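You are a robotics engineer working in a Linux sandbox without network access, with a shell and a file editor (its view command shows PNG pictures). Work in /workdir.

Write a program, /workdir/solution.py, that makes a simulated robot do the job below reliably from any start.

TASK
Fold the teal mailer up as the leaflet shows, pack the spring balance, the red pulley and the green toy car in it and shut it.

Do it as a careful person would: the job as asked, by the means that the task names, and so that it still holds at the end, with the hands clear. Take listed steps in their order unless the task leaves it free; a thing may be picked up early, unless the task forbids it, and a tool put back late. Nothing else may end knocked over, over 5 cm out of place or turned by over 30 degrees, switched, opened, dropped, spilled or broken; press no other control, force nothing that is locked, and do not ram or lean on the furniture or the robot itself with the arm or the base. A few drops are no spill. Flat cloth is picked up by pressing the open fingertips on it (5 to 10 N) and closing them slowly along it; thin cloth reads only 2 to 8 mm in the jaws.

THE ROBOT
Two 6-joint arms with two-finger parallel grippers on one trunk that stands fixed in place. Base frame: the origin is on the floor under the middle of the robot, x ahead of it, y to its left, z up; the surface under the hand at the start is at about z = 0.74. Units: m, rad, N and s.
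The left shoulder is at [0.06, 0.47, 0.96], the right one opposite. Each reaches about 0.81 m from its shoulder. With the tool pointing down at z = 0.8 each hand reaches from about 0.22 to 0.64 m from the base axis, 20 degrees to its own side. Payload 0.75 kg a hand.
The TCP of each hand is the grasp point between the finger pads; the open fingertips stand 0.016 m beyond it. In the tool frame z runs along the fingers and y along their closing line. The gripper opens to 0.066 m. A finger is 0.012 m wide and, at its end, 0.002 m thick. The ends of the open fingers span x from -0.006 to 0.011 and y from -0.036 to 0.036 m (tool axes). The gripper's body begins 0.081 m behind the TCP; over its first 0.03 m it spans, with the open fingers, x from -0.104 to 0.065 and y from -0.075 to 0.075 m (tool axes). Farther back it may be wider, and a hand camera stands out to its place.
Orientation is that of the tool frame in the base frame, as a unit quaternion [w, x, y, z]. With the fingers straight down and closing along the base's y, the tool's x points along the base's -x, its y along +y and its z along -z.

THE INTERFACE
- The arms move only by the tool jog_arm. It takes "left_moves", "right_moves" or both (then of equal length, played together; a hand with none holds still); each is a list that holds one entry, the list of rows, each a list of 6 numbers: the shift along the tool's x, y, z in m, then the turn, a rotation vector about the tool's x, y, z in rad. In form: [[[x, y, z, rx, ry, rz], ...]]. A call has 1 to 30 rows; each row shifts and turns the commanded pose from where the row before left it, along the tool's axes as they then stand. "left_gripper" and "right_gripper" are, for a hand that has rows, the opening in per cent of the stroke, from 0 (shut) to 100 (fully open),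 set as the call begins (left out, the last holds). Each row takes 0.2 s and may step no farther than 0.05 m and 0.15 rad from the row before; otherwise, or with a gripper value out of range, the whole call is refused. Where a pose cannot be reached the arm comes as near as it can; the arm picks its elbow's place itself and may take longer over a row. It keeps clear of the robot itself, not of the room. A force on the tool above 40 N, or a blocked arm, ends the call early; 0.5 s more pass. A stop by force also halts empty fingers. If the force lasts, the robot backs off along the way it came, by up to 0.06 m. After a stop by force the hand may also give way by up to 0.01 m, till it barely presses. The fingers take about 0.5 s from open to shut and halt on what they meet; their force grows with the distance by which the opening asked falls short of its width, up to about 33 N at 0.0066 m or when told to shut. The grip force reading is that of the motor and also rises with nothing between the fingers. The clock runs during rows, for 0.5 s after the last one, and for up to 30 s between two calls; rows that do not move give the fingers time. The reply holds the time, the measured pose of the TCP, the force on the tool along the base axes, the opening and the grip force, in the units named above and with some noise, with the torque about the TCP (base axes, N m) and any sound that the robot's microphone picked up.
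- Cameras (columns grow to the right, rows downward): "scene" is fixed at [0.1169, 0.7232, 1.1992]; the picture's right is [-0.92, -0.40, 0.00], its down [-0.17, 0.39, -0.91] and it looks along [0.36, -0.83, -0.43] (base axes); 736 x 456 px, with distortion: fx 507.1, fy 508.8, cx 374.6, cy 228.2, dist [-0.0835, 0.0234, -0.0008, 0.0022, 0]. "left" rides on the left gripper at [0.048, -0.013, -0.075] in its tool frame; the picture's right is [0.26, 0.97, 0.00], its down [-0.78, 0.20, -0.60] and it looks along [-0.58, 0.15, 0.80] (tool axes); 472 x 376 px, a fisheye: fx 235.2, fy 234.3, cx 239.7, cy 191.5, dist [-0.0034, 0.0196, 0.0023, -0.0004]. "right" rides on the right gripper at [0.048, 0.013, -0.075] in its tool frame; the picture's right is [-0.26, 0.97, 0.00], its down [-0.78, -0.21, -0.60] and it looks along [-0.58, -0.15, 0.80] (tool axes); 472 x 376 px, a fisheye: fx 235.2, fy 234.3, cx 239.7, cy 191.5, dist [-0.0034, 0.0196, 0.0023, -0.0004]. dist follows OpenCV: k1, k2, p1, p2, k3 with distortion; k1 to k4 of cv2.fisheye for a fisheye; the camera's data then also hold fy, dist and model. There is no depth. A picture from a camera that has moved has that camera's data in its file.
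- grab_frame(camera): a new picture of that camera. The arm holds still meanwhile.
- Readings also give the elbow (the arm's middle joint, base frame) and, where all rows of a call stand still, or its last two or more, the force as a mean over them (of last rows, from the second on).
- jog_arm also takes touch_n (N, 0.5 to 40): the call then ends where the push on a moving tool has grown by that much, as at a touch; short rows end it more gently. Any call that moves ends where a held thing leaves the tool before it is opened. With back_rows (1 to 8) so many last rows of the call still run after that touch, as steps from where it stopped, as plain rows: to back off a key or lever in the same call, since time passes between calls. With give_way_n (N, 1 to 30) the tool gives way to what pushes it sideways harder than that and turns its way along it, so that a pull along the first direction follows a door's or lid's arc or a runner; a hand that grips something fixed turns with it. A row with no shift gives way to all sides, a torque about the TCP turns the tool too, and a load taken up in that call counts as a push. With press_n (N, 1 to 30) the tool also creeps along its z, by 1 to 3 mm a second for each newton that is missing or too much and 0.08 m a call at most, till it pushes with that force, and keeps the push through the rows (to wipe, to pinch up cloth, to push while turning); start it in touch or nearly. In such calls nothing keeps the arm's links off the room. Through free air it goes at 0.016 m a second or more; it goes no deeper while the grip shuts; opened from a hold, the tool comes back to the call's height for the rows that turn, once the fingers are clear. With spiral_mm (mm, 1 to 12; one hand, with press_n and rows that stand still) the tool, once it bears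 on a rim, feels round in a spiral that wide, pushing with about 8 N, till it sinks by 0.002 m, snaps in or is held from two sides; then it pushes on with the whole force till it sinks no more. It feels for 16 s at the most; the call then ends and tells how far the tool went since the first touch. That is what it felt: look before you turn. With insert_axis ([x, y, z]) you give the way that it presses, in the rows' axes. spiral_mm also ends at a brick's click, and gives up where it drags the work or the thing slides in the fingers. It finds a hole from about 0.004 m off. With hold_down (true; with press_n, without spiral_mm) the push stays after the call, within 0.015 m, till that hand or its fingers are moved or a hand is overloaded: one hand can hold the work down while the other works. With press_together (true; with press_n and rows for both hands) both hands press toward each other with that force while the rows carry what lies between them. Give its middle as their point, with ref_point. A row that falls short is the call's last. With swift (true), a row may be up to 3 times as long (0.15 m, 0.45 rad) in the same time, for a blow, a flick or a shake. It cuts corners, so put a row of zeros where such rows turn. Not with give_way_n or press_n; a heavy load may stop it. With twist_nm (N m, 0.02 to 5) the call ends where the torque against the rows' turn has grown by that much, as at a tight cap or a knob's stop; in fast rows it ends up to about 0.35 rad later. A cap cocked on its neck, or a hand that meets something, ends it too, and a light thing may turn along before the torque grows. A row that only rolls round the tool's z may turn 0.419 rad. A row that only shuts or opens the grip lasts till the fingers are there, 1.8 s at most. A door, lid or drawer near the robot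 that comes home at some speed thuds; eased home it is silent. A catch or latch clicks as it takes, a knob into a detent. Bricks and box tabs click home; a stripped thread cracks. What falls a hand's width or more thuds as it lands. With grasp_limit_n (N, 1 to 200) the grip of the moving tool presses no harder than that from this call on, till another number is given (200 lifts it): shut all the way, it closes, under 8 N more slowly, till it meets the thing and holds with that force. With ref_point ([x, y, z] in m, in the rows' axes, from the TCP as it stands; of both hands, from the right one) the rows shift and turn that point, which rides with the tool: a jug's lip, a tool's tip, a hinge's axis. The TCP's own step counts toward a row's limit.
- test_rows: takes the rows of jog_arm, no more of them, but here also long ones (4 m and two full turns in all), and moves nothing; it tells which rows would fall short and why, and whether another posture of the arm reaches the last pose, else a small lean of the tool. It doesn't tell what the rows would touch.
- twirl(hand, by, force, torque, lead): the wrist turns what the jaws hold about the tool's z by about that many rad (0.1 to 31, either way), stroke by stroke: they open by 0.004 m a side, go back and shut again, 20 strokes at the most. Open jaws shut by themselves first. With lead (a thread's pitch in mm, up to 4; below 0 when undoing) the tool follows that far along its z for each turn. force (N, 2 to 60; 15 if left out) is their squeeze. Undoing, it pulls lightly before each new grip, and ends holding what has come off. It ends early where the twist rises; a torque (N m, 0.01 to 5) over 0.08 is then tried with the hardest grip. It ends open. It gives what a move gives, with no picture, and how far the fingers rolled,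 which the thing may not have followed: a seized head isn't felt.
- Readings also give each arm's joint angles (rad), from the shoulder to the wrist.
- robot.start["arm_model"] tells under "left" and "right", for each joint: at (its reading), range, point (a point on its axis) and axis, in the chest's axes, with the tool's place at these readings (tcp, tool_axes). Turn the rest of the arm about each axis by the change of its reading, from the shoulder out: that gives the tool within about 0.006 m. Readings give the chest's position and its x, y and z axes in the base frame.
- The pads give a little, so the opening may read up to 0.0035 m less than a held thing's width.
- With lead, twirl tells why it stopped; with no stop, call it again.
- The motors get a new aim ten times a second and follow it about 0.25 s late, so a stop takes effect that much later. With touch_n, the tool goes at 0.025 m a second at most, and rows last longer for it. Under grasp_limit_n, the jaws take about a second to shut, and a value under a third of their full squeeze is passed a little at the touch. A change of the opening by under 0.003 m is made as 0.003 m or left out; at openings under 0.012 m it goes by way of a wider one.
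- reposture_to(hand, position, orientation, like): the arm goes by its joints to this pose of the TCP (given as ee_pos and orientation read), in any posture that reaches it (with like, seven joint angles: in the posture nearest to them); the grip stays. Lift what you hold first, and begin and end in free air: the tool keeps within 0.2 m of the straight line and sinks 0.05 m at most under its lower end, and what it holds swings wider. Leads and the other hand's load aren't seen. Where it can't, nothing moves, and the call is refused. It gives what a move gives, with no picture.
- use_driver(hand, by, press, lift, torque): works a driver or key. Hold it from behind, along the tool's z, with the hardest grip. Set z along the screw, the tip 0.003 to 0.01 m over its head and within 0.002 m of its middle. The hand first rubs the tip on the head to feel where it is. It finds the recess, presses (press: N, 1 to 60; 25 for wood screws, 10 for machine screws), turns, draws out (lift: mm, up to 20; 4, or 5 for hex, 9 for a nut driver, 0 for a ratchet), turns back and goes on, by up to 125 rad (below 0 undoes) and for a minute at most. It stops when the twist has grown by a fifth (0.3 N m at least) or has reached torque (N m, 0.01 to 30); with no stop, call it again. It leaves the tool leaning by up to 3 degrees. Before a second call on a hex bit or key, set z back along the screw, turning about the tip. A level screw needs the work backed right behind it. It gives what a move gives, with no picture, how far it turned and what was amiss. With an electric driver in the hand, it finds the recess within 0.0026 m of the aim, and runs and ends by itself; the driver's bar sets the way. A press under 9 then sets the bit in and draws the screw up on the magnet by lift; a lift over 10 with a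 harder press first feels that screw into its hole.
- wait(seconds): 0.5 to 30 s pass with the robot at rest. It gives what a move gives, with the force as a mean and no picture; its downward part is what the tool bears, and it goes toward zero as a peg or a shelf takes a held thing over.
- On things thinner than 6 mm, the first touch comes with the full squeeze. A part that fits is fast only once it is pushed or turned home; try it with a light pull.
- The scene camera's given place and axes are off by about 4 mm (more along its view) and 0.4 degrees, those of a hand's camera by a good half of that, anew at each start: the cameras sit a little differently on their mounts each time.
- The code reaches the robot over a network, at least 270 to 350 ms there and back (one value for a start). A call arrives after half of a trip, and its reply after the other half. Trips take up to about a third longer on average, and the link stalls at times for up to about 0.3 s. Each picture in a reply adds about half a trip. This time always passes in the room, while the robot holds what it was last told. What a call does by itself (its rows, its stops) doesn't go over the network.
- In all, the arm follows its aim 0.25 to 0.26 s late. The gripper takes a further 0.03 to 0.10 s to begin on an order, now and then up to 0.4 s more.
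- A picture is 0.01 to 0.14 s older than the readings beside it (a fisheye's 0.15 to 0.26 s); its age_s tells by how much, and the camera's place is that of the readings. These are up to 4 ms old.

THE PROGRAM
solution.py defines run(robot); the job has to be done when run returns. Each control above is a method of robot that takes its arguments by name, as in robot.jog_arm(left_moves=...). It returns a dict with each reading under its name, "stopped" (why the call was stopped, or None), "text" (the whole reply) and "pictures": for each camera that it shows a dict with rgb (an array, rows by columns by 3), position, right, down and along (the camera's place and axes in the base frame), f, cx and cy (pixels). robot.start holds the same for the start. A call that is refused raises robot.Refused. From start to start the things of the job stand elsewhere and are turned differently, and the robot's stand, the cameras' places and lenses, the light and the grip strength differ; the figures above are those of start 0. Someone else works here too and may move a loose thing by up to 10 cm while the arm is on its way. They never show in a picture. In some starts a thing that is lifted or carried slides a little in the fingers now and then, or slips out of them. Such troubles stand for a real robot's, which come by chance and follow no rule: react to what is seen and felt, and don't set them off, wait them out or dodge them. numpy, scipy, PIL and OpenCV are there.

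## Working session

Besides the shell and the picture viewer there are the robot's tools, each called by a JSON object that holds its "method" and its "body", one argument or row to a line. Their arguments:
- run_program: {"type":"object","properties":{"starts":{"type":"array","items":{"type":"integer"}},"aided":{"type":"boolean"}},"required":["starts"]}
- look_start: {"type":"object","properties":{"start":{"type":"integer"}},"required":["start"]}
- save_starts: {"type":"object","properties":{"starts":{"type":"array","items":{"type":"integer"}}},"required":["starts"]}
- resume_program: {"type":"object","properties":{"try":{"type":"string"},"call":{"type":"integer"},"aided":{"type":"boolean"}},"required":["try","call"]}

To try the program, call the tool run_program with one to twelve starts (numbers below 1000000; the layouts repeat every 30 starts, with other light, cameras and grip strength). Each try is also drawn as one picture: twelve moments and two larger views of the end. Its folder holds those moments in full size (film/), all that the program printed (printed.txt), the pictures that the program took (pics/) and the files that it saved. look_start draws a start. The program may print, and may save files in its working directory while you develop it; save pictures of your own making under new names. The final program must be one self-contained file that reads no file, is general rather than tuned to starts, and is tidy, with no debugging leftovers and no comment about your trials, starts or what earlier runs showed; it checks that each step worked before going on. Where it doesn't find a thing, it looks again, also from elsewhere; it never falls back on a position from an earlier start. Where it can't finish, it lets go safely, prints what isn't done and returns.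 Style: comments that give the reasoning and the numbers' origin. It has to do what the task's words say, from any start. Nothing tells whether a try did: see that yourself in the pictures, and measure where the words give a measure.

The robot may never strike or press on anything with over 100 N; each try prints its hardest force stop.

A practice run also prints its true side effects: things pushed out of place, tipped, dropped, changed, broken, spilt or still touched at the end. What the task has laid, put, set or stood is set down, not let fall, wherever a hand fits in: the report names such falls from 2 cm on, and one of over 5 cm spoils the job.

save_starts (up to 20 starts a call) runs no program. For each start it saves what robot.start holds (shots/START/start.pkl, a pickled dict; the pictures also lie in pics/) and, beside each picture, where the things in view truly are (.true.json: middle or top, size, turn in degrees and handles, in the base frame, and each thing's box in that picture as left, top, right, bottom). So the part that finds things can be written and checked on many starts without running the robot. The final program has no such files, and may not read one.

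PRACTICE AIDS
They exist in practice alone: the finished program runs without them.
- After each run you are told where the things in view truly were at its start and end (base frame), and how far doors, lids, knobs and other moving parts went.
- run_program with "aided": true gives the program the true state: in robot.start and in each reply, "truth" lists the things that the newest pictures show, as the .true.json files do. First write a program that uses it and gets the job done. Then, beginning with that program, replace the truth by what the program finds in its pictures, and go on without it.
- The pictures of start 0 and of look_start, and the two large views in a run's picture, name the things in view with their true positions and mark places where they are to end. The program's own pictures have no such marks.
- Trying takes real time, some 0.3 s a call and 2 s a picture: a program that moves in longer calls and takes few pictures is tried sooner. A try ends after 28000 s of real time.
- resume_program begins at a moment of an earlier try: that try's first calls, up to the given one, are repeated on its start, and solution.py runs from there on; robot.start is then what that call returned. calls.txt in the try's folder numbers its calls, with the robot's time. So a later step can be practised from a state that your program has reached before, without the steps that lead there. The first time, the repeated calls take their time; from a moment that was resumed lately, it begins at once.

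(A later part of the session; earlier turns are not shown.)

View /workdir/dev/z.png

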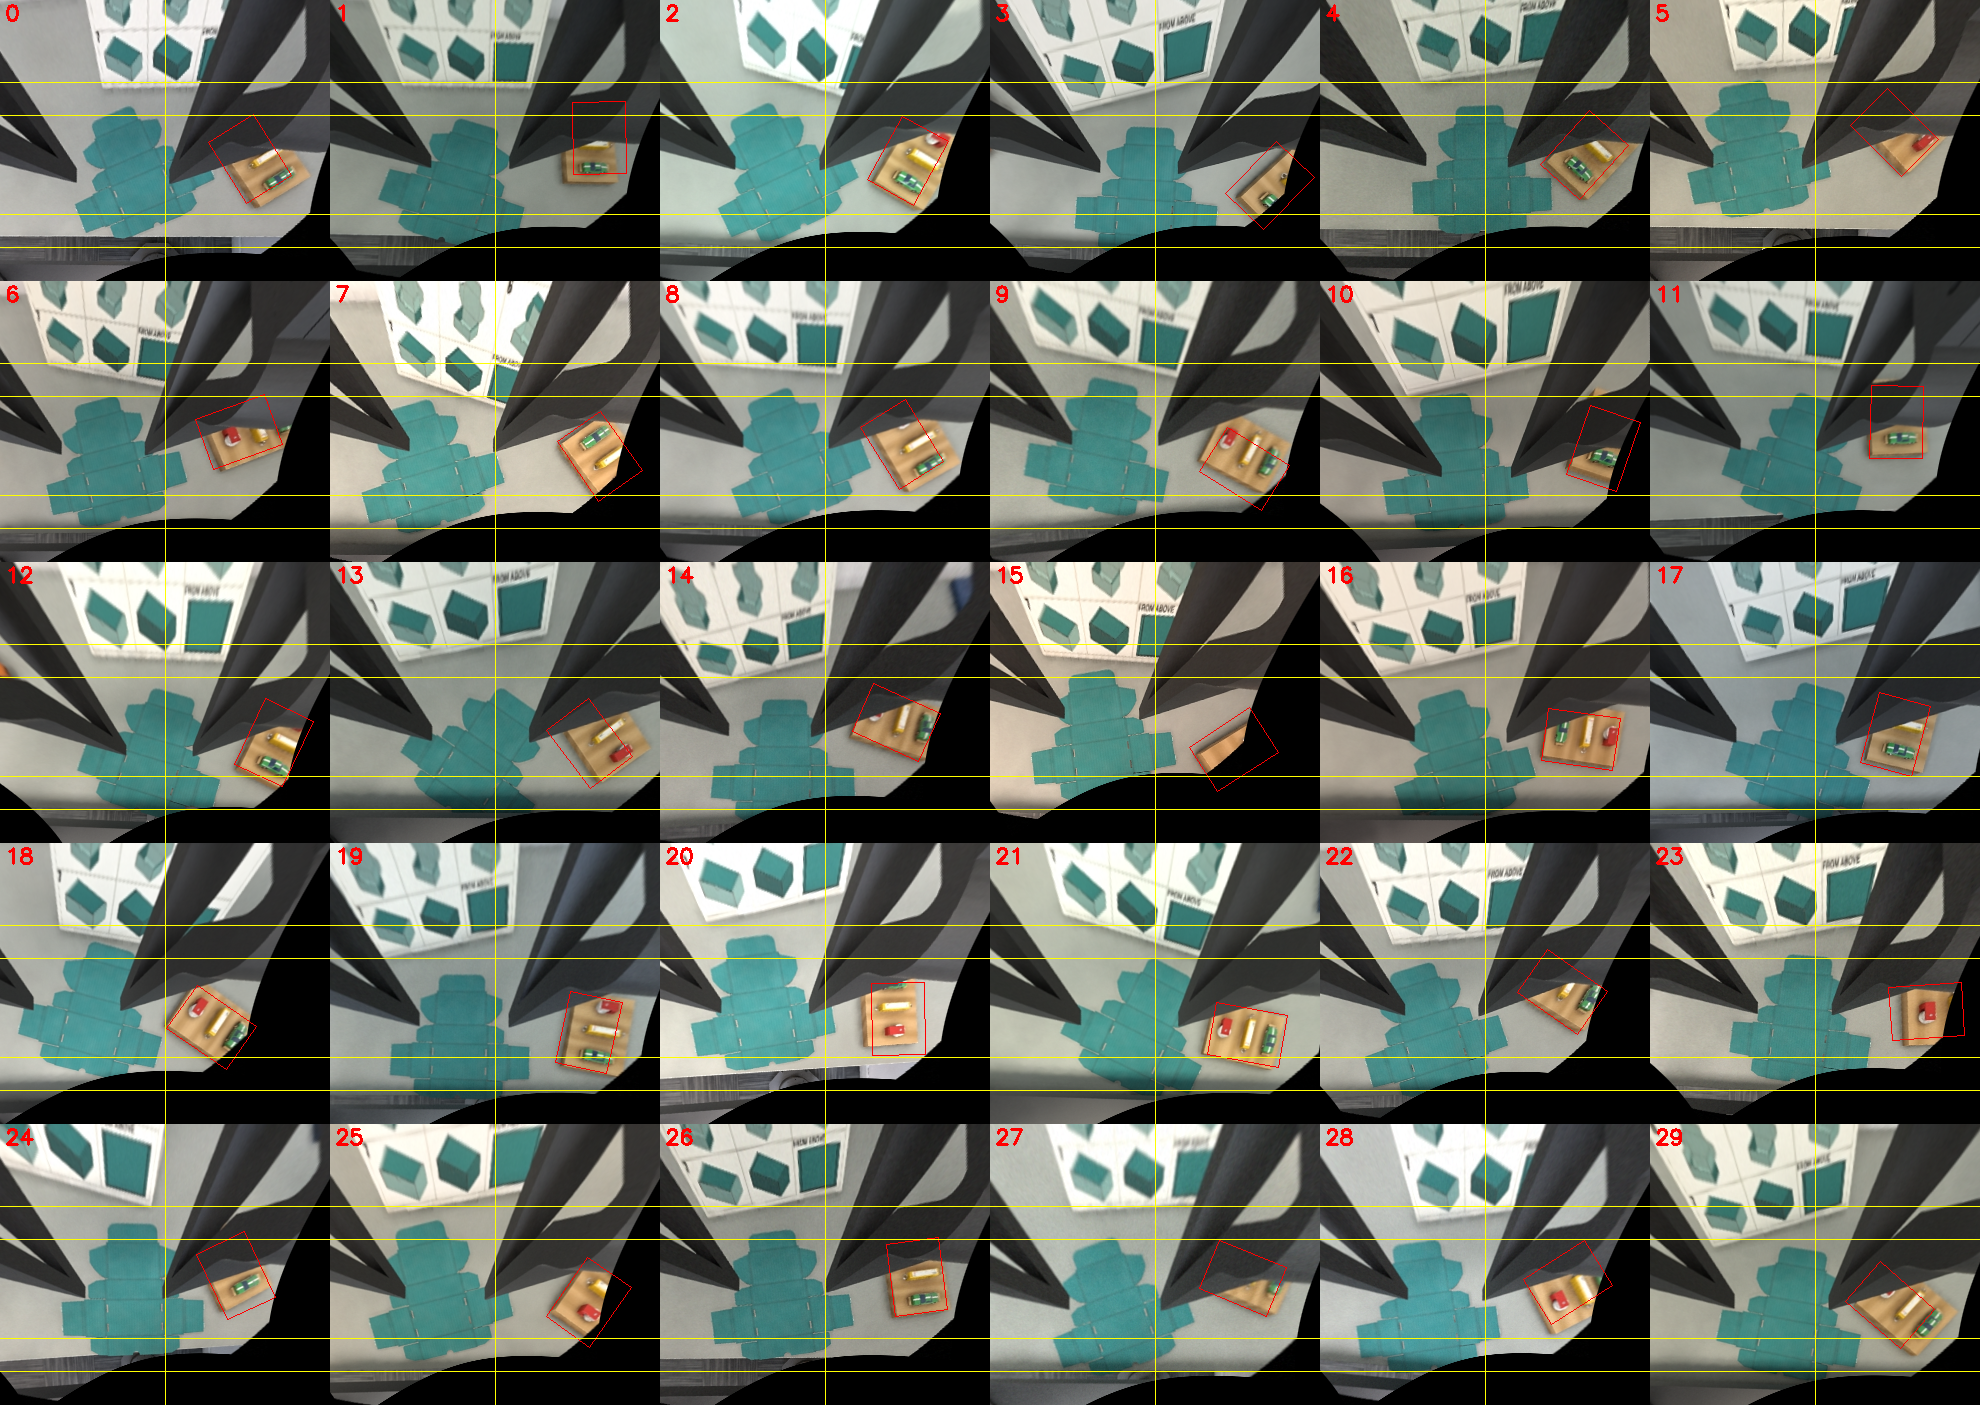

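```bash
cd /workdir; ls dev runs; cat dev/parts.txt; cat dev/geo.py
```

```text
dev:
a.py
acc.pkl
b.py
band.py
c.py
cal.pkl
core.py
dbg.py
e1.py
e2.py
env.py
geo.py
lib0.py
m0.png
m1.png
m2.png
mk.py
mk.sh
model.py
mont.py
o.sh
p.sh
parts.txt
z.png

runs:
003_start0
004_start0
005_start23
005_start4
006_start4
007_start23
008_start23
009_start23
010_start23
011_start23
geo.py model.py core.py
import json, pickle, time
import numpy as np, cv2
from scipy.spatial.transform import Rotation as Rot
from scipy.optimize import least_squares
def A(*a): return np.array(a, float)
def unit(v): v=np.asarray(v,float); return v/np.linalg.norm(v)
def rotv(v): return Rot.from_rotvec(v).as_matrix()
def logr(R): return Rot.from_matrix(R).as_rotvec()
def q2R(q): return Rot.from_quat([q[1],q[2],q[3],q[0]]).as_matrix()
def R2q(R): q=Rot.from_matrix(R).as_quat(); return [q[3],q[0],q[1],q[2]]
def Rx(a): return rotv([np.radians(a),0,0])
def Ry(a): return rotv([0,np.radians(a),0])
def Rz(a): return rotv([0,0,np.radians(a)])
def T_(R=np.eye(3),p=(0,0,0)):
    T=np.eye(4);T[:3,:3]=R;T[:3,3]=p;return T
def inv(T): return T_(T[:3,:3].T,-T[:3,:3].T@T[:3,3])
def app(T,p): return np.asarray(p)@T[:3,:3].T+T[:3,3]
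def camT(c):
    R=np.array([c['right'],c['down'],c['along']],float).T
    u,_,v=np.linalg.svd(R); return T_(u@v,c['position'])
def proj_c(c,P):
    P=np.atleast_2d(P); d=np.asarray(c['dist'],float)
    if c['model']=='fisheye':
        r=np.hypot(P[:,0],P[:,1])+1e-12; t=np.arctan2(r,P[:,2]); t2=t*t
        s=t*(1+t2*(d[0]+t2*(d[1]+t2*(d[2]+t2*d[3]))))/r
        x,y=P[:,0]*s,P[:,1]*s
    else:
        z=np.maximum(P[:,2],1e-3); a,b=P[:,0]/z,P[:,1]/z; r2=np.minimum(a*a+b*b,2.0)
        s=1+r2*(d[0]+r2*(d[1]+r2*d[4]))
        x=a*s+2*d[2]*a*b+d[3]*(r2+2*a*a); y=b*s+d[2]*(r2+2*b*b)+2*d[3]*a*b
    return np.stack([c['f']*x+c['cx'],c['fy']*y+c['cy']],1)
def proj(c,P,T=None): return proj_c(c,app(inv(camT(c) if T is None else T),P))
def rays_c(c,px):
    px=np.atleast_2d(np.asarray(px,float)); d=np.asarray(c['dist'],float)
    x=(px[:,0]-c['cx'])/c['f']; y=(px[:,1]-c['cy'])/c['fy']
    if c['model']=='fisheye':
        r=np.hypot(x,y)+1e-12; t=r.copy()
        for _ in range(8):
            t2=t*t; t=r/(1+t2*(d[0]+t2*(d[1]+t2*(d[2]+t2*d[3]))))
        return np.stack([np.sin(t)*x/r,np.sin(t)*y/r,np.cos(t)],1)
    a,b=x.copy(),y.copy()
    for _ in range(8):
        r2=a*a+b*b; s=1+r2*(d[0]+r2*(d[1]+r2*d[4]))
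        a,b=(x-2*d[2]*a*b-d[3]*(r2+2*a*a))/s,(y-d[2]*(r2+2*b*b)-2*d[3]*a*b)/s
    v=np.stack([a,b,np.ones_like(a)],1); return v/np.linalg.norm(v,axis=1,keepdims=True)
def onplane(c,px,z,T=None):
    T=camT(c) if T is None else T
    v=rays_c(c,px)@T[:3,:3].T; return T[:3,3]+v*((z-T[2,3])/v[:,2])[:,None]
SIGN={'left':-1.,'right':1.}
def shoulder(h): return A(.06,-.47*SIGN[h],.96)
L1,L1OFF,L2,L3=np.hypot(.3,.06),np.arctan2(.06,.3),.3,.1998
QLO=A(-3.054,-1.815,.035,-3.054,-1.833,-3.054);QHI=A(3.054,1.222,3.107,3.054,2.199,3.054)
TOOL0=np.array([[0,0,1],[0,1,0],[-1,0,0]],float)
def fk(h,q,allp=False):
    s=SIGN[h]; R=rotv([0,0,s*q[0]]); p=shoulder(h)
    e=p+R@rotv([0,q[1]+L1OFF,0])@A(0,0,L1)
    R=R@rotv([0,q[1]+q[2]-np.pi/2,0]); w=e+R[:,0]*L2
    R=R@rotv([s*q[3],0,0])@rotv([0,q[4],0])@rotv([s*q[5],0,0])@TOOL0
    T=T_(R,w+R[:,2]*L3)
    return (T,e,w) if allp else T
def ik(h,T,flip=False):
    s=SIGN[h]; w=T[:3,3]-T[:3,2]*L3-shoulder(h); d=np.linalg.norm(w)
    az=np.arctan2(w[1],w[0]); el=np.arctan2(w[2],np.hypot(w[0],w[1]))
    c=(L1*L1+d*d-L2*L2)/(2*L1*d)
    if abs(c)>1: return None
    up=el+np.arccos(c); q1=np.pi/2-up-L1OFF
    bend=np.pi-np.arccos((L1*L1+L2*L2-d*d)/(2*L1*L2)); q2=bend+L1OFF
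    R=(rotv([0,0,az])@rotv([0,q1+q2-np.pi/2,0])).T@T[:3,:3]@TOOL0.T
    q4=np.arccos(np.clip(R[0,0],-1,1)); q3=np.arctan2(R[1,0],-R[2,0]); q5=np.arctan2(R[0,1],R[0,2])
    if flip: q4=-q4; q3=(q3+2*np.pi)%(2*np.pi)-np.pi; q5=(q5+2*np.pi)%(2*np.pi)-np.pi
    return A(s*az,q1,q2,s*q3,q4,s*q5)
def toolR(z,xhint):
    z=unit(z); x=unit(np.asarray(xhint,float)-z*np.dot(xhint,z)); return np.array([x,np.cross(z,x),z]).T
DOWN=np.diag([-1.,1,-1])
```

```bash
cd /workdir; cat dev/model.py; cat dev/core.py
```

```text
TH=3.0
def mirror(poly,su,sv): return [(u*su,v*sv) for u,v in poly]
def make_panels():
    # name: parent, pivot (u,v), axis (u,v), outline; the outline's closing edge is the hinge
    P={'base':(None,(0,0),(1,0),[(-54,-88.2),(54,-88.2),(54,88.2),(-54,88.2)])}
    notch=[(-113+10*np.cos(a),10*np.sin(a)) for a in np.linspace(-np.pi/2,np.pi/2,5)]
    P['front']=('base',(-54,0),(0,1),[(-54,-85),(-113,-85)]+notch+[(-113,85),(-54,85)])
    P['back']=('base',(54,0),(0,-1),[(54,-85),(113,-85),(113,85),(54,85)])
    P['lid']=('back',(113,0),(0,-1),[(113,-76.7),(217.7,-76.7),(217.7,76.7),(113,76.7)])
    t=[(217.7,72.5),(254,72),(263,69),(269.5,62.5),(272,53)]
    P['tuck']=('lid',(217.7,0),(0,-1),mirror(t,1,-1)+t[::-1])
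    for s,n in((1,'L'),(-1,'R')):
        ear=[(58,85),(58,130),(61,134),(94.5,134),(108.5,110),(110.5,85)]
        P['fear'+n]=('front',(0,85*s),(s,0),mirror(ear,-1,s))
        P['bear'+n]=('back',(0,85*s),(s,0),mirror(ear,1,s))
        P['outer'+n]=('base',(0,88.2*s),(s,0),mirror([(-55,88.2),(-55,147.3),(55,147.3),(55,88.2)],1,s))
        P['top'+n]=('outer'+n,(0,147.3*s),(s,0),mirror([(-51.5,147.3),(-51.5,154.1),(51.5,154.1),(51.5,147.3)],1,s))
        P['inner'+n]=('top'+n,(0,154.1*s),(s,0),mirror([(-51.5,154.1),(-48.5,212),(48.5,212),(51.5,154.1)],1,s))
        P['wing'+n]=('lid',(0,76.7*s),(s,0),mirror([(115,76.7),(118,90),(128,104),(160,127),(194,127),(211,76.7)],1,s))
    return P
PANELS=make_panels()
def frames(ang):
    F={}
    for n,(par,piv,ax,_) in PANELS.items():
        if par is None: F[n]=np.eye(4); continue
        R=rotv(np.radians(ang.get(n,0.))*A(*ax,0)); p=A(*piv,TH/2)/1e3
        F[n]=F[par]@T_(R,p-R@p)
    return F
def inside(poly,q):
    a=np.asarray(poly,float); b=np.roll(a,-1,0)
    x,y=q[:,0,None],q[:,1,None]
    c=((a[:,1]>y)!=(b[:,1]>y))&(x<(b[:,0]-a[:,0])*(y-a[:,1])/(b[:,1]-a[:,1]+1e-12)+a[:,0])
    return c.sum(1)%2==1
def make_rim(step=3.):
    out={}
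    for n,(_,_,_,poly) in PANELS.items():
        pts=[];nrm=[]
        for a,b in zip(np.array(poly,float),np.roll(np.array(poly,float),-1,0)):
            l=np.linalg.norm(b-a); k=max(1,int(l/step)); q=a+(b-a)*((np.arange(k)+.5)/k)[:,None]
            e=A(b[1]-a[1],a[0]-b[0])/l
            if inside(poly,((a+b)/2+e*.2)[None])[0]: e=-e
            free=np.ones(k,bool)
            for m in PANELS:
                if m!=n: free&=~inside(PANELS[m][3],q+e*1.)
            pts.append(q[free]); nrm.append(np.tile(e,(free.sum(),1)))
        out[n]=(np.vstack(pts)/1e3,np.vstack(nrm))
    return out
RIM=make_rim()
def first_hit(F,o,d):
    best=np.full(len(d),np.inf); who=np.full(len(d),-1)
    for i,(n,(_,_,_,poly)) in enumerate(PANELS.items()):
        Ti=inv(F[n]); oo=app(Ti,o); dd=d@Ti[:3,:3].T
        t=(TH/2e3-oo[2])/(dd[:,2]+1e-12); q=(oo+dd*t[:,None])[:,:2]*1e3
        ok=(t>0)&(t<best)&inside(poly,q); best[ok]=t[ok]; who[ok]=i
    return best,who
def tealness(rgb):
    f=cv2.GaussianBlur(rgb.astype(np.float32),(0,0),.6)
    return ((f[...,1]+f[...,2])/2-f[...,0])/(f.sum(2)/3+15)
def sample(im,p): return cv2.remap(im,p[...,0].astype(np.float32),p[...,1].astype(np.float32),cv2.INTER_LINEAR,borderMode=cv2.BORDER_CONSTANT,borderValue=float('nan'))
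def outline(c,C,ang):
    """C: camera in the mailer frame. Visible rim points against non-mailer background."""
    F=frames(ang); o=C[:3,3]; N=[];Q=[];P=[];E=[]
    for n,(q,e) in RIM.items():
        if not len(q): continue
        z=TH/1e3 if app(inv(F[n]),o)[2]>TH/2e3 else 0.
        q3=np.c_[q,np.full(len(q),z)]; N+=[n]*len(q); Q.append(q3); P.append(app(F[n],q3)); E.append(np.c_[e,np.zeros(len(e))]@F[n][:3,:3].T)
    N=np.array(N);Q=np.vstack(Q);P=np.vstack(P);E=np.vstack(E)
    Tn=np.vstack([np.cross(np.c_[RIM[n][1],np.zeros(len(RIM[n][1]))],[0,0,1])@F[n][:3,:3].T for n in RIM if len(RIM[n][0])])
    p=proj(c,P,C); t=proj(c,P+Tn*1e-3,C)-p; nn=np.c_[t[:,1],-t[:,0]]; nn/=np.linalg.norm(nn,axis=1,keepdims=True)+1e-9
    nn*=np.sign(((proj(c,P+E*1e-3,C)-p)*nn).sum(1))[:,None]
    H,W=c['rgb'].shape[:2]; ok=(p[:,0]>3)&(p[:,0]<W-4)&(p[:,1]>3)&(p[:,1]<H-4)&(app(inv(C),P)[:,2]>.01)
    N,Q,P,p,nn=N[ok],Q[ok],P[ok],p[ok],nn[ok]
    d=P-o; r=np.linalg.norm(d,axis=1); t,_=first_hit(F,o,d/r[:,None]); seen=t>r-.008
    _,w=first_hit(F,o,rays_c(c,p+nn*5)@C[:3,:3].T)
    return N,Q,P,p,nn,seen,w<0
def find_edges(teal,bright,p,nn,reach):
    s=np.arange(-reach-3,reach+3.01,.5); pts=p[:,None]+nn[:,None]*s[None,:,None]
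    v=sample(teal,pts); g=v[:,:-6]-v[:,6:]; sc=s[3:-3]
    g=np.nan_to_num(g); k=np.argmax(g*(1-.3*(sc/reach)**2),1); i=np.arange(len(k)); k=np.clip(k,1,len(sc)-2)
    a,b,cc=g[i,k-1],g[i,k],g[i,k+1]; off=sc[k]+.25*np.clip((a-cc)/(a-2*b+cc-1e-9),-1,1)
    br=sample(bright,pts); outv=br[i,np.minimum(k+9,len(s)-1)]; inv_=br[i,np.maximum(k-3,0)]
    return off,(b>.12)&(outv>inv_*.9)
def fit_cam(c,C,ang={},reaches=(25,12,6,3,3)):
    teal=tealness(c['rgb']); bright=c['rgb'].astype(np.float32).mean(2)
    for reach in reaches:
        N,Q,P,p,nn,seen,bg=outline(c,C,ang); k=seen&bg; N,Q,P,p,nn=N[k],Q[k],P[k],p[k],nn[k]
        off,ok=find_edges(teal,bright,p,nn,reach); N,Q,P,tg,nn=N[ok],Q[ok],P[ok],(p+nn*off[:,None])[ok],nn[ok]
        f=lambda x:((proj(c,P,C@T_(rotv(x[:3]),x[3:]))-tg)*nn).sum(1)
        r=least_squares(f,np.zeros(6),loss='cauchy',f_scale=reach/5,x_scale=[1,1,1,.2,.2,.2]); C=C@T_(rotv(r.x[:3]),r.x[3:])
    return C,r.fun,N,Q,tg
def draw(c,C,ang={},sc=2,tg=None):
    im=cv2.resize(c['rgb'][...,::-1].copy(),None,fx=sc,fy=sc,interpolation=cv2.INTER_CUBIC)
    N,Q,P,p,nn,seen,bg=outline(c,C,ang)
    for q,b in zip(p[seen],bg[seen]): cv2.circle(im,tuple(int(v) for v in((q+.5)*sc-.5)*16),12,(0,0,255) if b else(255,0,255),-1,cv2.LINE_AA,4)
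    return im
HANDS=('left','right')
TABLE=.74
TIP=.016
def pitch_loads(h,q):
    T,e,w=fk(h,q,True); s=shoulder(h); d=A(np.cos(SIGN[h]*q[0]),np.sin(SIGN[h]*q[0]),0); c=w+T[:3,2]*.1
    return (.6*(e-s)+(w-s)+1.5*(c-s))@d,((w-e)+1.5*(c-e))@d
def dead_band(h,q):
    a,b=pitch_loads(h,q)
    return A(0,BAND[0]*a,BAND[1]*b,0,0,0),A(.0017,BAND[2]*a,BAND[3]*b,.003,.004,.003)
STIFF=A(60,290,250,30,90,20)
def jacobian(h,q,at=(0,0,TIP)):
    p=app(fk(h,q),at); return np.array([(app(fk(h,q+d),at)-p)/1e-5 for d in np.eye(6)*1e-5])
BAND=[.0154,.013,.0117,.014]
class Arm:
    def __init__(s,h,start):
        s.h=h; s.dq=np.zeros(6); s.mount=np.eye(4); s.cmd=T_(DOWN,A(*start[h+'_ee_pos'])+A(0,0,.006)); s.update(start)
        s.edge=np.zeros((3,6)); s.exact=False; s.push=np.zeros(3); s.at=A(0,0,TIP); s.side=np.zeros(6); s.goal=s.true(); s.grip=100
    def update(s,r):
        h=s.h; s.read=T_(q2R(r[h+'_orientation']),r[h+'_ee_pos']); s.q=ik(h,s.read,r[h+'_joint angles'][5]<0)
        if s.q is None: s.q=np.delete(r[h+'_joint angles'],2)
        s.gap=r[h+'_finger_gap']; s.force=A(*r[h+'_force'])
    def true(s): return fk(s.h,s.q+s.dq)
    def plan(s,Ts,comp=True,push=None):
        """commanded poses for the true poses Ts"""
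        out=[]; q0=s.q.copy(); side=s.side.copy()
        f0=s.push; s.push=f0 if push is None else A(*push)
        for i,T in enumerate(Ts):
            q=ik(s.h,T)
            if q is None: raise ValueError('unreachable %s %s'%(s.h,T[:3,3]))
            q=q-s.dq; d=q-q0
            if comp:
                mv=abs(d)>.001; side=np.where(mv,np.sign(d),side); q0=np.where(mv,q,q0)
            J=jacobian(s.h,q,s.at); give=J@(f0+(s.push-f0)*(i+1)/len(Ts))/STIFF; more=J@(s.push-f0)/STIFF
            if push is not None: side=np.where(~mv&(abs(more)>.002),np.sign(more),side)
            c,w=dead_band(s.h,q); out.append(fk(s.h,q+give-c+side*w-s.edge[side.astype(int),range(6)]))
        s.side=side
        return out
    def learn(s,q0,gain=.5):
        if not s.exact: return
        c,w=dead_band(s.h,s.q); e=s.q-ik(s.h,s.cmd)-c+s.side*w
        for j in range(6):
            k=int(s.side[j])
            if k and (s.q[j]-q0[j])*k>.001: s.edge[k,j]+=gain*np.clip(e[j]-s.edge[k,j],-.006,.006)
            elif k and (e[j]-s.edge[k,j])*k<0: s.edge[k,j]+=gain*np.clip(e[j]-s.edge[k,j],-.006,.006)
        s.edge[0]=(s.edge[1]+s.edge[-1])/2
def between(a,b,t): return T_(a[:3,:3]@rotv(logr(a[:3,:3].T@b[:3,:3])*t),a[:3,3]*(1-t)+b[:3,3]*t)
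def dist(a,b): return np.linalg.norm(a[:3,3]-b[:3,3]),np.linalg.norm(logr(a[:3,:3].T@b[:3,:3]))
class Rig:
    def __init__(s,robot):
        s.r=robot; s.arm={h:Arm(h,robot.start) for h in HANDS}; s.last=robot.start; s.n=0; s.log=[]; s.M=None; s.ang={}; s.views=[]
    def call(s,name,**kw):
        r=getattr(s.r,name)(**kw); s.n+=1
        if name!='grab_frame':
            s.last=r
            for a in s.arm.values(): a.update(r)
        return r
    def send(s,C,**kw):
        """C: hand -> commanded poses, equally many"""
        rows={h:[] for h in C}; poses={h:[] for h in C}; cur={h:s.arm[h].cmd for h in C}
        for i in range(len(next(iter(C.values())))):
            k=max(int(max(d/.045,a/.14))+1 for d,a in(dist(cur[h],C[h][i]) for h in C))
            for h in C:
                a=cur[h]
                for j in range(1,k+1):
                    b=between(a,C[h][i],j/k); d=inv(cur[h])@b; cur[h]=b; poses[h].append(b)
                    rows[h].append([float(v) for v in(*d[:3,3],*logr(d[:3,:3]))])
        n=len(rows[h])
        for a in range(0,n,30):
            r=s.call('jog_arm',**{h+'_moves':[rows[h][a:a+30]] for h in C},**kw)
            notes=[ln for ln in r['text'].split('\n') if not ln.startswith(('clock','left_','right_','chest','left joints','right joints','stops so far'))]
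            if notes: s.say('   !',' | '.join(notes)[:260])
            cut=bool(r['stopped']) or 'approached as far' in r['text']
            for h in C:
                s.arm[h].cmd=s.arm[h].read.copy() if cut else poses[h][min(a+29,n-1)]
                if cut: s.arm[h].goal=s.arm[h].true(); s.arm[h].side[:]=0
            if cut: break
        return not cut
    def move(s,left=None,right=None,step=.03,turn=.12,still=0,comp=True,free=False,push={},rows=1,tag='',**kw):
        q0={h:a.q for h,a in s.arm.items()}
        G={h:(T if isinstance(T,list) else [T]) for h,T in(('left',left),('right',right)) if T is not None}
        P={h:[] for h in G}
        for i in range(len(next(iter(G.values())))):
            a={h:G[h][i-1] if i else s.arm[h].goal for h in G}
            k=max(max(rows,int(max(d/step,t/turn)-1e-6)+1) for d,t in(dist(a[h],G[h][i]) for h in G))
            for h in G: P[h]+=[between(a[h],G[h][i],j/k) for j in range(1,k+1)]
        C={}
        for h in G:
            C[h]=s.arm[h].plan(P[h],comp,push.get(h)); C[h]+=[C[h][-1]]*still; s.arm[h].goal=G[h][-1]
            if h+'_gripper' in kw: s.arm[h].grip=kw[h+'_gripper']
        ok=s.send(C,**kw); s.note(tag,G)
        if ok and free:
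            for h in G: s.arm[h].learn(q0[h])
        return ok
    def settle(s,*hands,tol=.001,tries=2):
        for _ in range(tries):
            G={h:s.arm[h].goal for h in hands if dist(s.arm[h].true(),s.arm[h].goal)[0]>tol}
            if G: s.move(**G,free=True,tag='_settle')
    def anchor(s,h,T):
        a=s.arm[h]; T=fk(h,ik(h,T)-a.dq)
        s.call('reposture_to',hand=h,position=[float(v) for v in T[:3,3]],orientation=[float(v) for v in R2q(T[:3,:3])])
        a.cmd=T; a.goal=a.true(); a.side[:]=0; a.exact=True; s.note('anchor',[h])
    def look(s,cam,tag=''):
        r=s.call('grab_frame',camera=cam); c=dict(r['pictures'][cam]); c['name']=cam
        if cam in s.arm: c['q']=s.arm[cam].q.copy(); c['X']=inv(s.arm[cam].read)@camT(c); c['gap']=s.arm[cam].gap
        s.pic(c,r,tag)
        return c
    def cam_pose(s,c):
        if c['name'] not in s.arm: return camT(c)
        a=s.arm[c['name']]; return fk(a.h,c['q']+a.dq)@c['X']@a.mount
def small(x): return T_(rotv(x[:3]),x[3:6])
def log6(T): return np.r_[logr(T[:3,:3]),T[:3,3]]
def flat_pose(x): return T_(rotv([0,0,x[2]]),[x[0],x[1],TABLE])
def yaw_of(M): return np.arctan2(M[1,0],M[0,0])
def add_view(g,c,reaches):
    C,res,N,Q,tg=fit_cam(c,inv(g.M)@g.cam_pose(c),reaches=reaches)
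    if len(res)<80 or np.median(abs(res))>.7: g.say('bad view',len(res)); return
    N,Q,P,p,nn,seen,bg=outline(c,C,{}); k=seen&bg; off,ok=find_edges(tealness(c['rgb']),c['rgb'].astype(np.float32).mean(2),p[k],nn[k],3)
    P,p,nn=P[k][ok],p[k][ok],nn[k][ok]
    J=np.array([((proj(c,P,C@small(d))-p)*nn).sum(1)/1e-5 for d in np.eye(6)*1e-5]).T
    S=np.linalg.inv(J.T@J/2.**2)+np.diag([.003]*3+[.0005]*3)**2
    g.views.append(dict(h=c['name'],q=c['q'],X=c['X'],C=C,W=np.linalg.cholesky(np.linalg.inv(S)).T))
def calibrate(g):
    sig=A(.02,.02,.025,.04,.04,.03,.004,.004,.004,.002,.002,.002)
    def res(x):
        M=flat_pose(x[24:]); o=[x[:12]/sig,x[12:24]/sig]
        for v in g.views:
            y=x[:12] if v['h']=='left' else x[12:24]
            o.append(v['W']@log6(inv(M@v['C'])@fk(v['h'],v['q']+y[:6])@v['X']@small(y[6:])))
        return np.concatenate(o)
    x=np.r_[np.concatenate([np.r_[a.dq,log6(a.mount)] for a in g.arm.values()]),g.M[0,3],g.M[1,3],yaw_of(g.M)]
    r=least_squares(res,x,loss='soft_l1',f_scale=2.,x_scale=.01); x=r.x
    for a,y in zip(g.arm.values(),(x[:12],x[12:24])): a.dq=y[:6]; a.mount=small(y[6:]); a.goal=a.true()
    g.M=flat_pose(x[24:]); return r
def hand_R(z,x): return toolR(z,x)
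def survey(g):
    m=g.M[:3,3]
    for h in HANDS:
        s=-SIGN[h]; first=True
        for dx,dy,z,lean,roll in((.05,0,.93,(-.3,.45),0),(.07,.04,.85,(-.3,.15),-1.2),(.04,-.02,.84,(-.1,.8),-.2),(.08,0,.86,(-.3,.7),1.0),(.13,.0,.86,(-.55,.5),0)):
            p=A(m[0]+dx,m[1]+dy*s,z)
            for k in range(30):
                T=T_(toolR((lean[0],-s*lean[1],-1),(-np.cos(roll),-s*np.sin(roll),0)),p); q=ik(h,T)
                if q is not None and q[2]>.5: break
                p=p+unit((shoulder(h)-p)*[1,1,0])*.01
            if first: g.anchor(h,T)
            else: g.move(**{h:T},tag='_survey',free=True)
            add_view(g,g.look(h,'cal'),(30,20,12,6,3,3) if first else(16,10,6,3,3)); r=calibrate(g); first=False
        g.move(**{h:T_(toolR((0,-.3*s,-1),(-1,0,0)),(.35,m[1]+s*.27,.95))},tag='_park',free=True)
    g.say('cal',np.round(r.x*1e3,1).tolist(),'rms',np.round(r.fun[24:].std(),2))
```

```bash
cd /workdir; cat dev/dbg.py dev/mk.py dev/e2.py dev/env.py dev/o.sh dev/p.sh dev/mont.py
```

```text
import base64,zlib,traceback
np.set_printoptions(suppress=True,linewidth=200,precision=1)
SHORT={'front wall':'front','back wall':'back','lid':'lid','left front ear':'fearL','right front ear':'fearR','left back ear':'bearL','right back ear':'bearR','left outer wall':'outerL','right outer wall':'outerR','left wall top':'topL','right wall top':'topR','left inner wall':'innerL','right inner wall':'innerR','left lid wing':'wingL','right lid wing':'wingR'}
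OUT=[]
def truth_ang(tr): return {SHORT.get(t['name'][12:],t['name'][12:]):t['now'] for t in tr or [] if t['name'].startswith('teal mailer ') and 'now' in t}
def truth_str(tr):
    if not tr: return ''
    m=[t for t in tr if t['name']=='teal mailer']
    return (('M%s y%s t%s '%(m[0]['centre'],m[0]['yaw']+90,m[0]['tilt'])).replace('0.','.') if m else '')+' '.join('%s:%d'%(k,v) for k,v in sorted(truth_ang(tr).items()) if abs(v)>=2)
def _say(s,*a): OUT.append('%d '%s.n+' '.join(str(x) for x in a))
def _note(s,tag,G):
    s.log.append(dict(n=s.n,tag=tag,hands=list(G),truth=s.last.get('truth'),clock=s.last['clock'],M=s.M,arms={h:dict(q=a.q,cmd=a.cmd,goal=a.goal,true=a.true(),gap=a.gap,force=a.force,side=a.side.copy(),edge=a.edge.copy()) for h,a in s.arm.items()}))
    if tag[:1]!='_':
        Mi=inv(s.M) if s.M is not None else np.eye(4)
        s.say(tag,*['%s at%s e%s F%s g%.1f'%(h[0],app(Mi@s.arm[h].true(),s.arm[h].at)*1e3,Mi[:3,:3]@(app(s.arm[h].true(),s.arm[h].at)-app(s.arm[h].goal,s.arm[h].at))*1e3,np.round(Mi[:3,:3]@s.arm[h].force).astype(int),s.arm[h].gap*1e3) for h in G],truth_str(s.last.get('truth')) if VERB else '')
def _pic(s,c,r,tag):
    s.log.append(dict(n=s.n,tag=tag,pic=c,truth=r.get('truth'),T=s.cam_pose(c),M=s.M,ang=dict(s.ang)))
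    if tag not in('cal','_') and r.get('truth'): s.say('pic',c['name'],tag,truth_str(r.get('truth')))
Rig.say=_say;Rig.note=_note;Rig.pic=_pic
VERB=False
FAKE={h+k:v for h in HANDS for k,v in(('_ee_pos',[.3,0,1]),('_orientation',[0,0,1,0]),('_joint angles',[1]*7),('_finger_gap',0),('_force',[0,0,0]))}
STATES={}
def snapshot(g,name):
    d={k:v for k,v in g.__dict__.items() if k not in('r','log','last','arm')}; d['arm']={h:dict(a.__dict__) for h,a in g.arm.items()}
    STATES[name]=pickle.dumps(d); g.say('== state',name)
def restore(robot):
    g=Rig.__new__(Rig); d=pickle.loads(zlib.decompress(base64.b64decode(STATE))); arms=d.pop('arm'); g.__dict__.update(d); g.r=robot; g.log=[]; g.last=dict(robot.start,clock=0); g.arm={}
    for h in arms: a=Arm(h,robot.start if h+'_ee_pos' in robot.start else FAKE); a.__dict__.update(arms[h]); g.arm[h]=a
    return g
def true_M(truth):
    T={t['name']:t for t in truth}; m=T['teal mailer']; return T_(Rz(m['yaw']+90),(*m['centre'][:2],.74))
def run(robot):
    g=restore(robot) if STATE else Rig(robot)
    try: main(g)
    except Exception: OUT.append(traceback.format_exc()[-900:]); print(OUT[-1][-300:])
    pickle.dump(dict(log=g.log,states=STATES),open('log.pkl','wb')); open('out.txt','w').write('\n'.join(OUT)+'\n')
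#!/usr/bin/env python3
# usage: mk.py exp.py [run_dir state_name]
import sys,pickle,zlib,base64,glob,os
os.chdir('/workdir/dev')
parts=open('parts.txt').read().split()
src=''.join(open(f).read() for f in parts+['dbg.py',sys.argv[1]])
st=None
if len(sys.argv)>2:
    d=glob.glob('/workdir/runs/%s*'%sys.argv[2])[0]
    raw=pickle.load(open(d+'/log.pkl','rb'))['states'][sys.argv[3]]; st=base64.b64encode(zlib.compress(raw)).decode()
    print('resume',os.path.basename(d),'call',pickle.loads(raw)['n'])
open('/workdir/solution.py','w').write(src+'\nSTATE=%r\n'%st); compile(src,'s','exec')
def P(g,R,p,at=(0,0,TIP)): return g.M@T_(R,A(*p)/1e3-R@A(*at))
def arc(r,a): return (0,88.2+r*np.cos(np.radians(a)),1.5+r*np.sin(np.radians(a)))
def main(g):
    RL=toolR((0,-.7,-1),(-1,0,0)); F=(0,.033,TIP); g.arm['left'].at=A(*F)
    g.move(left=[P(g,RL,(0,170,60),F),P(g,RL,(0,215,70),F),P(g,RL,(0,260,70),F)],tag='out',step=.01); g.look('scene','free')
    g.call('wait',seconds=20); g.look('scene','wait')
    RL=toolR((0,-1.3,-1),(-1,0,0)); F=(0,0,TIP); g.arm['left'].at=A(*F)
    g.move(right=P(g,toolR((0.1,1.2,-1),(-1,0,0)),(0,-20,15)),push={'right':(0,0,0)},tag='r')
    g.move(right=P(g,toolR((0.1,1.2,-1),(-1,0,0)),(0,-20,5)),step=.004,tag='r')
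    g.move(right=g.arm['right'].goal,push={'right':(0,0,-12)},rows=2,still=2,tag='hold')
    g.move(left=[P(g,RL,(0,250,20),F)],left_gripper=0,tag='low')
    g.move(left=[P(g,RL,(0,150,20),F)],tag='low',step=.01);g.look('scene','in')
    for top in(75,90,105,120,135):
        R2=toolR((0,-2,-1),(-1,0,0))
        g.move(left=[P(g,R2,arc(50,a),F) for a in range(40,top+1,5)],tag='arc'); g.look('scene','max')
        g.move(left=[P(g,R2,arc(50,a),F) for a in range(top,39,-10)]+[P(g,R2,(0,230,40),F)],tag='_back'); g.look('scene','back')
    g.call('wait',seconds=25); g.look('scene','wait')
import sys,os,glob
for f in open('/workdir/dev/parts.txt').read().split(): exec(open('/workdir/dev/'+f).read())
np.set_printoptions(suppress=True,linewidth=200,precision=2)
def plots(series,out='/workdir/dev/z.png',cols=3,w=500,h=300):
    ims=[]
    for title,sets in series:
        im=np.full((h,w,3),255,np.uint8); X=np.concatenate([np.asarray(s[0],float) for s in sets]); Y=np.concatenate([np.asarray(s[1],float) for s in sets])
        x0,x1,y0,y1=X.min(),X.max()+1e-9,Y.min(),Y.max()+1e-9
        f=lambda x,y:(int(45+(x-x0)/(x1-x0)*(w-55)),int(h-20-(y-y0)/(y1-y0)*(h-40)))
        for t in np.linspace(0,1,5):
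            y=y0+t*(y1-y0); cv2.line(im,f(x0,y),f(x1,y),(220,220,220)); cv2.putText(im,'%.3g'%y,(0,f(x0,y)[1]+4),0,.4,(0,0,0))
            x=x0+t*(x1-x0); cv2.putText(im,'%.3g'%x,(f(x,y0)[0]-20,h-4),0,.4,(0,0,0))
        for k,s in enumerate(sets):
            col=[(0,0,255),(255,0,0),(0,160,0),(0,0,0),(255,0,255),(0,160,220)][k%6]
            for x,y in zip(s[0],s[1]): cv2.circle(im,f(x,y),2,col,-1)
        cv2.putText(im,title,(50,14),0,.5,(0,0,0)); ims.append(im)
    while len(ims)%cols: ims.append(np.full((h,w,3),255,np.uint8))
    cv2.imwrite(out,np.vstack([np.hstack(ims[i:i+cols]) for i in range(0,len(ims),cols)]))
def axes(h,q):
    s=SIGN[h]; T,e,w=fk(h,q,True); R=rotv([0,0,s*q[0]]); y=R[:,1]; f=unit(w-e)
    return np.array([[0,0,s],y,y,s*f,rotv(s*f*q[3])@y,s*T[:3,2]]),np.array([shoulder(h),shoulder(h),e,w,w,w]),T,e,w
def levers(h,q):
    ax,pt,T,e,w=axes(h,q); g=A(0,0,-1)
    pts=[(e,1),(w,2),(w+T[:3,2]*.1,5)]
    return np.array([[np.dot(np.cross(p-pt[j],g),ax[j]) if j<=m else 0 for p,m in pts]+[np.dot(np.cross(T[:3,0],g),ax[j])] for j in range(6)])
def true_M(truth):
    T={t['name']:t for t in truth}; m=T['teal mailer']; a=[];b=[]
    flat={'front wall':(-83.5,0),'back wall':(83.5,0),'left outer wall':(0,117.8),'right outer wall':(0,-117.8),'lid':(165.4,0),'left inner wall':(0,183.1),'right inner wall':(0,-183.1),'left front ear':(-82.1,108.7),'right front ear':(-82.1,-108.7),'left back ear':(82.1,108.7),'right back ear':(82.1,-108.7),'left wall top':(0,150.7),'right wall top':(0,-150.7)}
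    for n,p in flat.items():
        if 'teal mailer '+n in T: a.append(A(*p)/1e3); b.append(T['teal mailer '+n]['centre'][:2])
    a=np.array(a+[(0,0)]);b=np.array(b+[m['centre'][:2]]); ca,cb=a.mean(0),b.mean(0); u,v=a-ca,b-cb
    yaw=np.arctan2((u[:,0]*v[:,1]-u[:,1]*v[:,0]).sum(),(u*v).sum()); R=rotv([0,0,yaw])
    return T_(R,[*(cb-R[:2,:2]@ca),.74])
def load(run): return pickle.load(open(glob.glob('/workdir/runs/%s*'%run)[0]+'/log.pkl','rb'))['log']
#!/bin/bash
# show output of the last run (or $1)
cd /workdir; d=$(ls -d runs/${1}* | tail -1); echo $d; cat $d/out.txt
#!/bin/bash
# p.sh N cols scale [pattern] : montage of the last N pictures of the last run
cd /workdir; d=$(ls -d runs/${RUN}* | tail -1); python3 dev/mont.py dev/z.png $2 $3 $(ls $d/pics/*$4*.png | tail -$1)
import sys,cv2,numpy as np
out,cols,sc=sys.argv[1],int(sys.argv[2]),float(sys.argv[3])
ims=[cv2.imread(f) for f in sys.argv[4:]]
ims=[cv2.resize(i,None,fx=sc,fy=sc,interpolation=cv2.INTER_CUBIC if sc>1 else cv2.INTER_AREA) for i in ims]
h=max(i.shape[0] for i in ims);w=max(i.shape[1] for i in ims)
M=np.zeros((h*((len(ims)+cols-1)//cols),w*cols,3),np.uint8)
for k,i in enumerate(ims):
    cv2.putText(i,sys.argv[4+k].split('/')[-1][:-4],(3,14),0,.5,(0,255,255),1)
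    M[k//cols*h:k//cols*h+i.shape[0],k%cols*w:k%cols*w+i.shape[1]]=i
cv2.imwrite(out,M)
```

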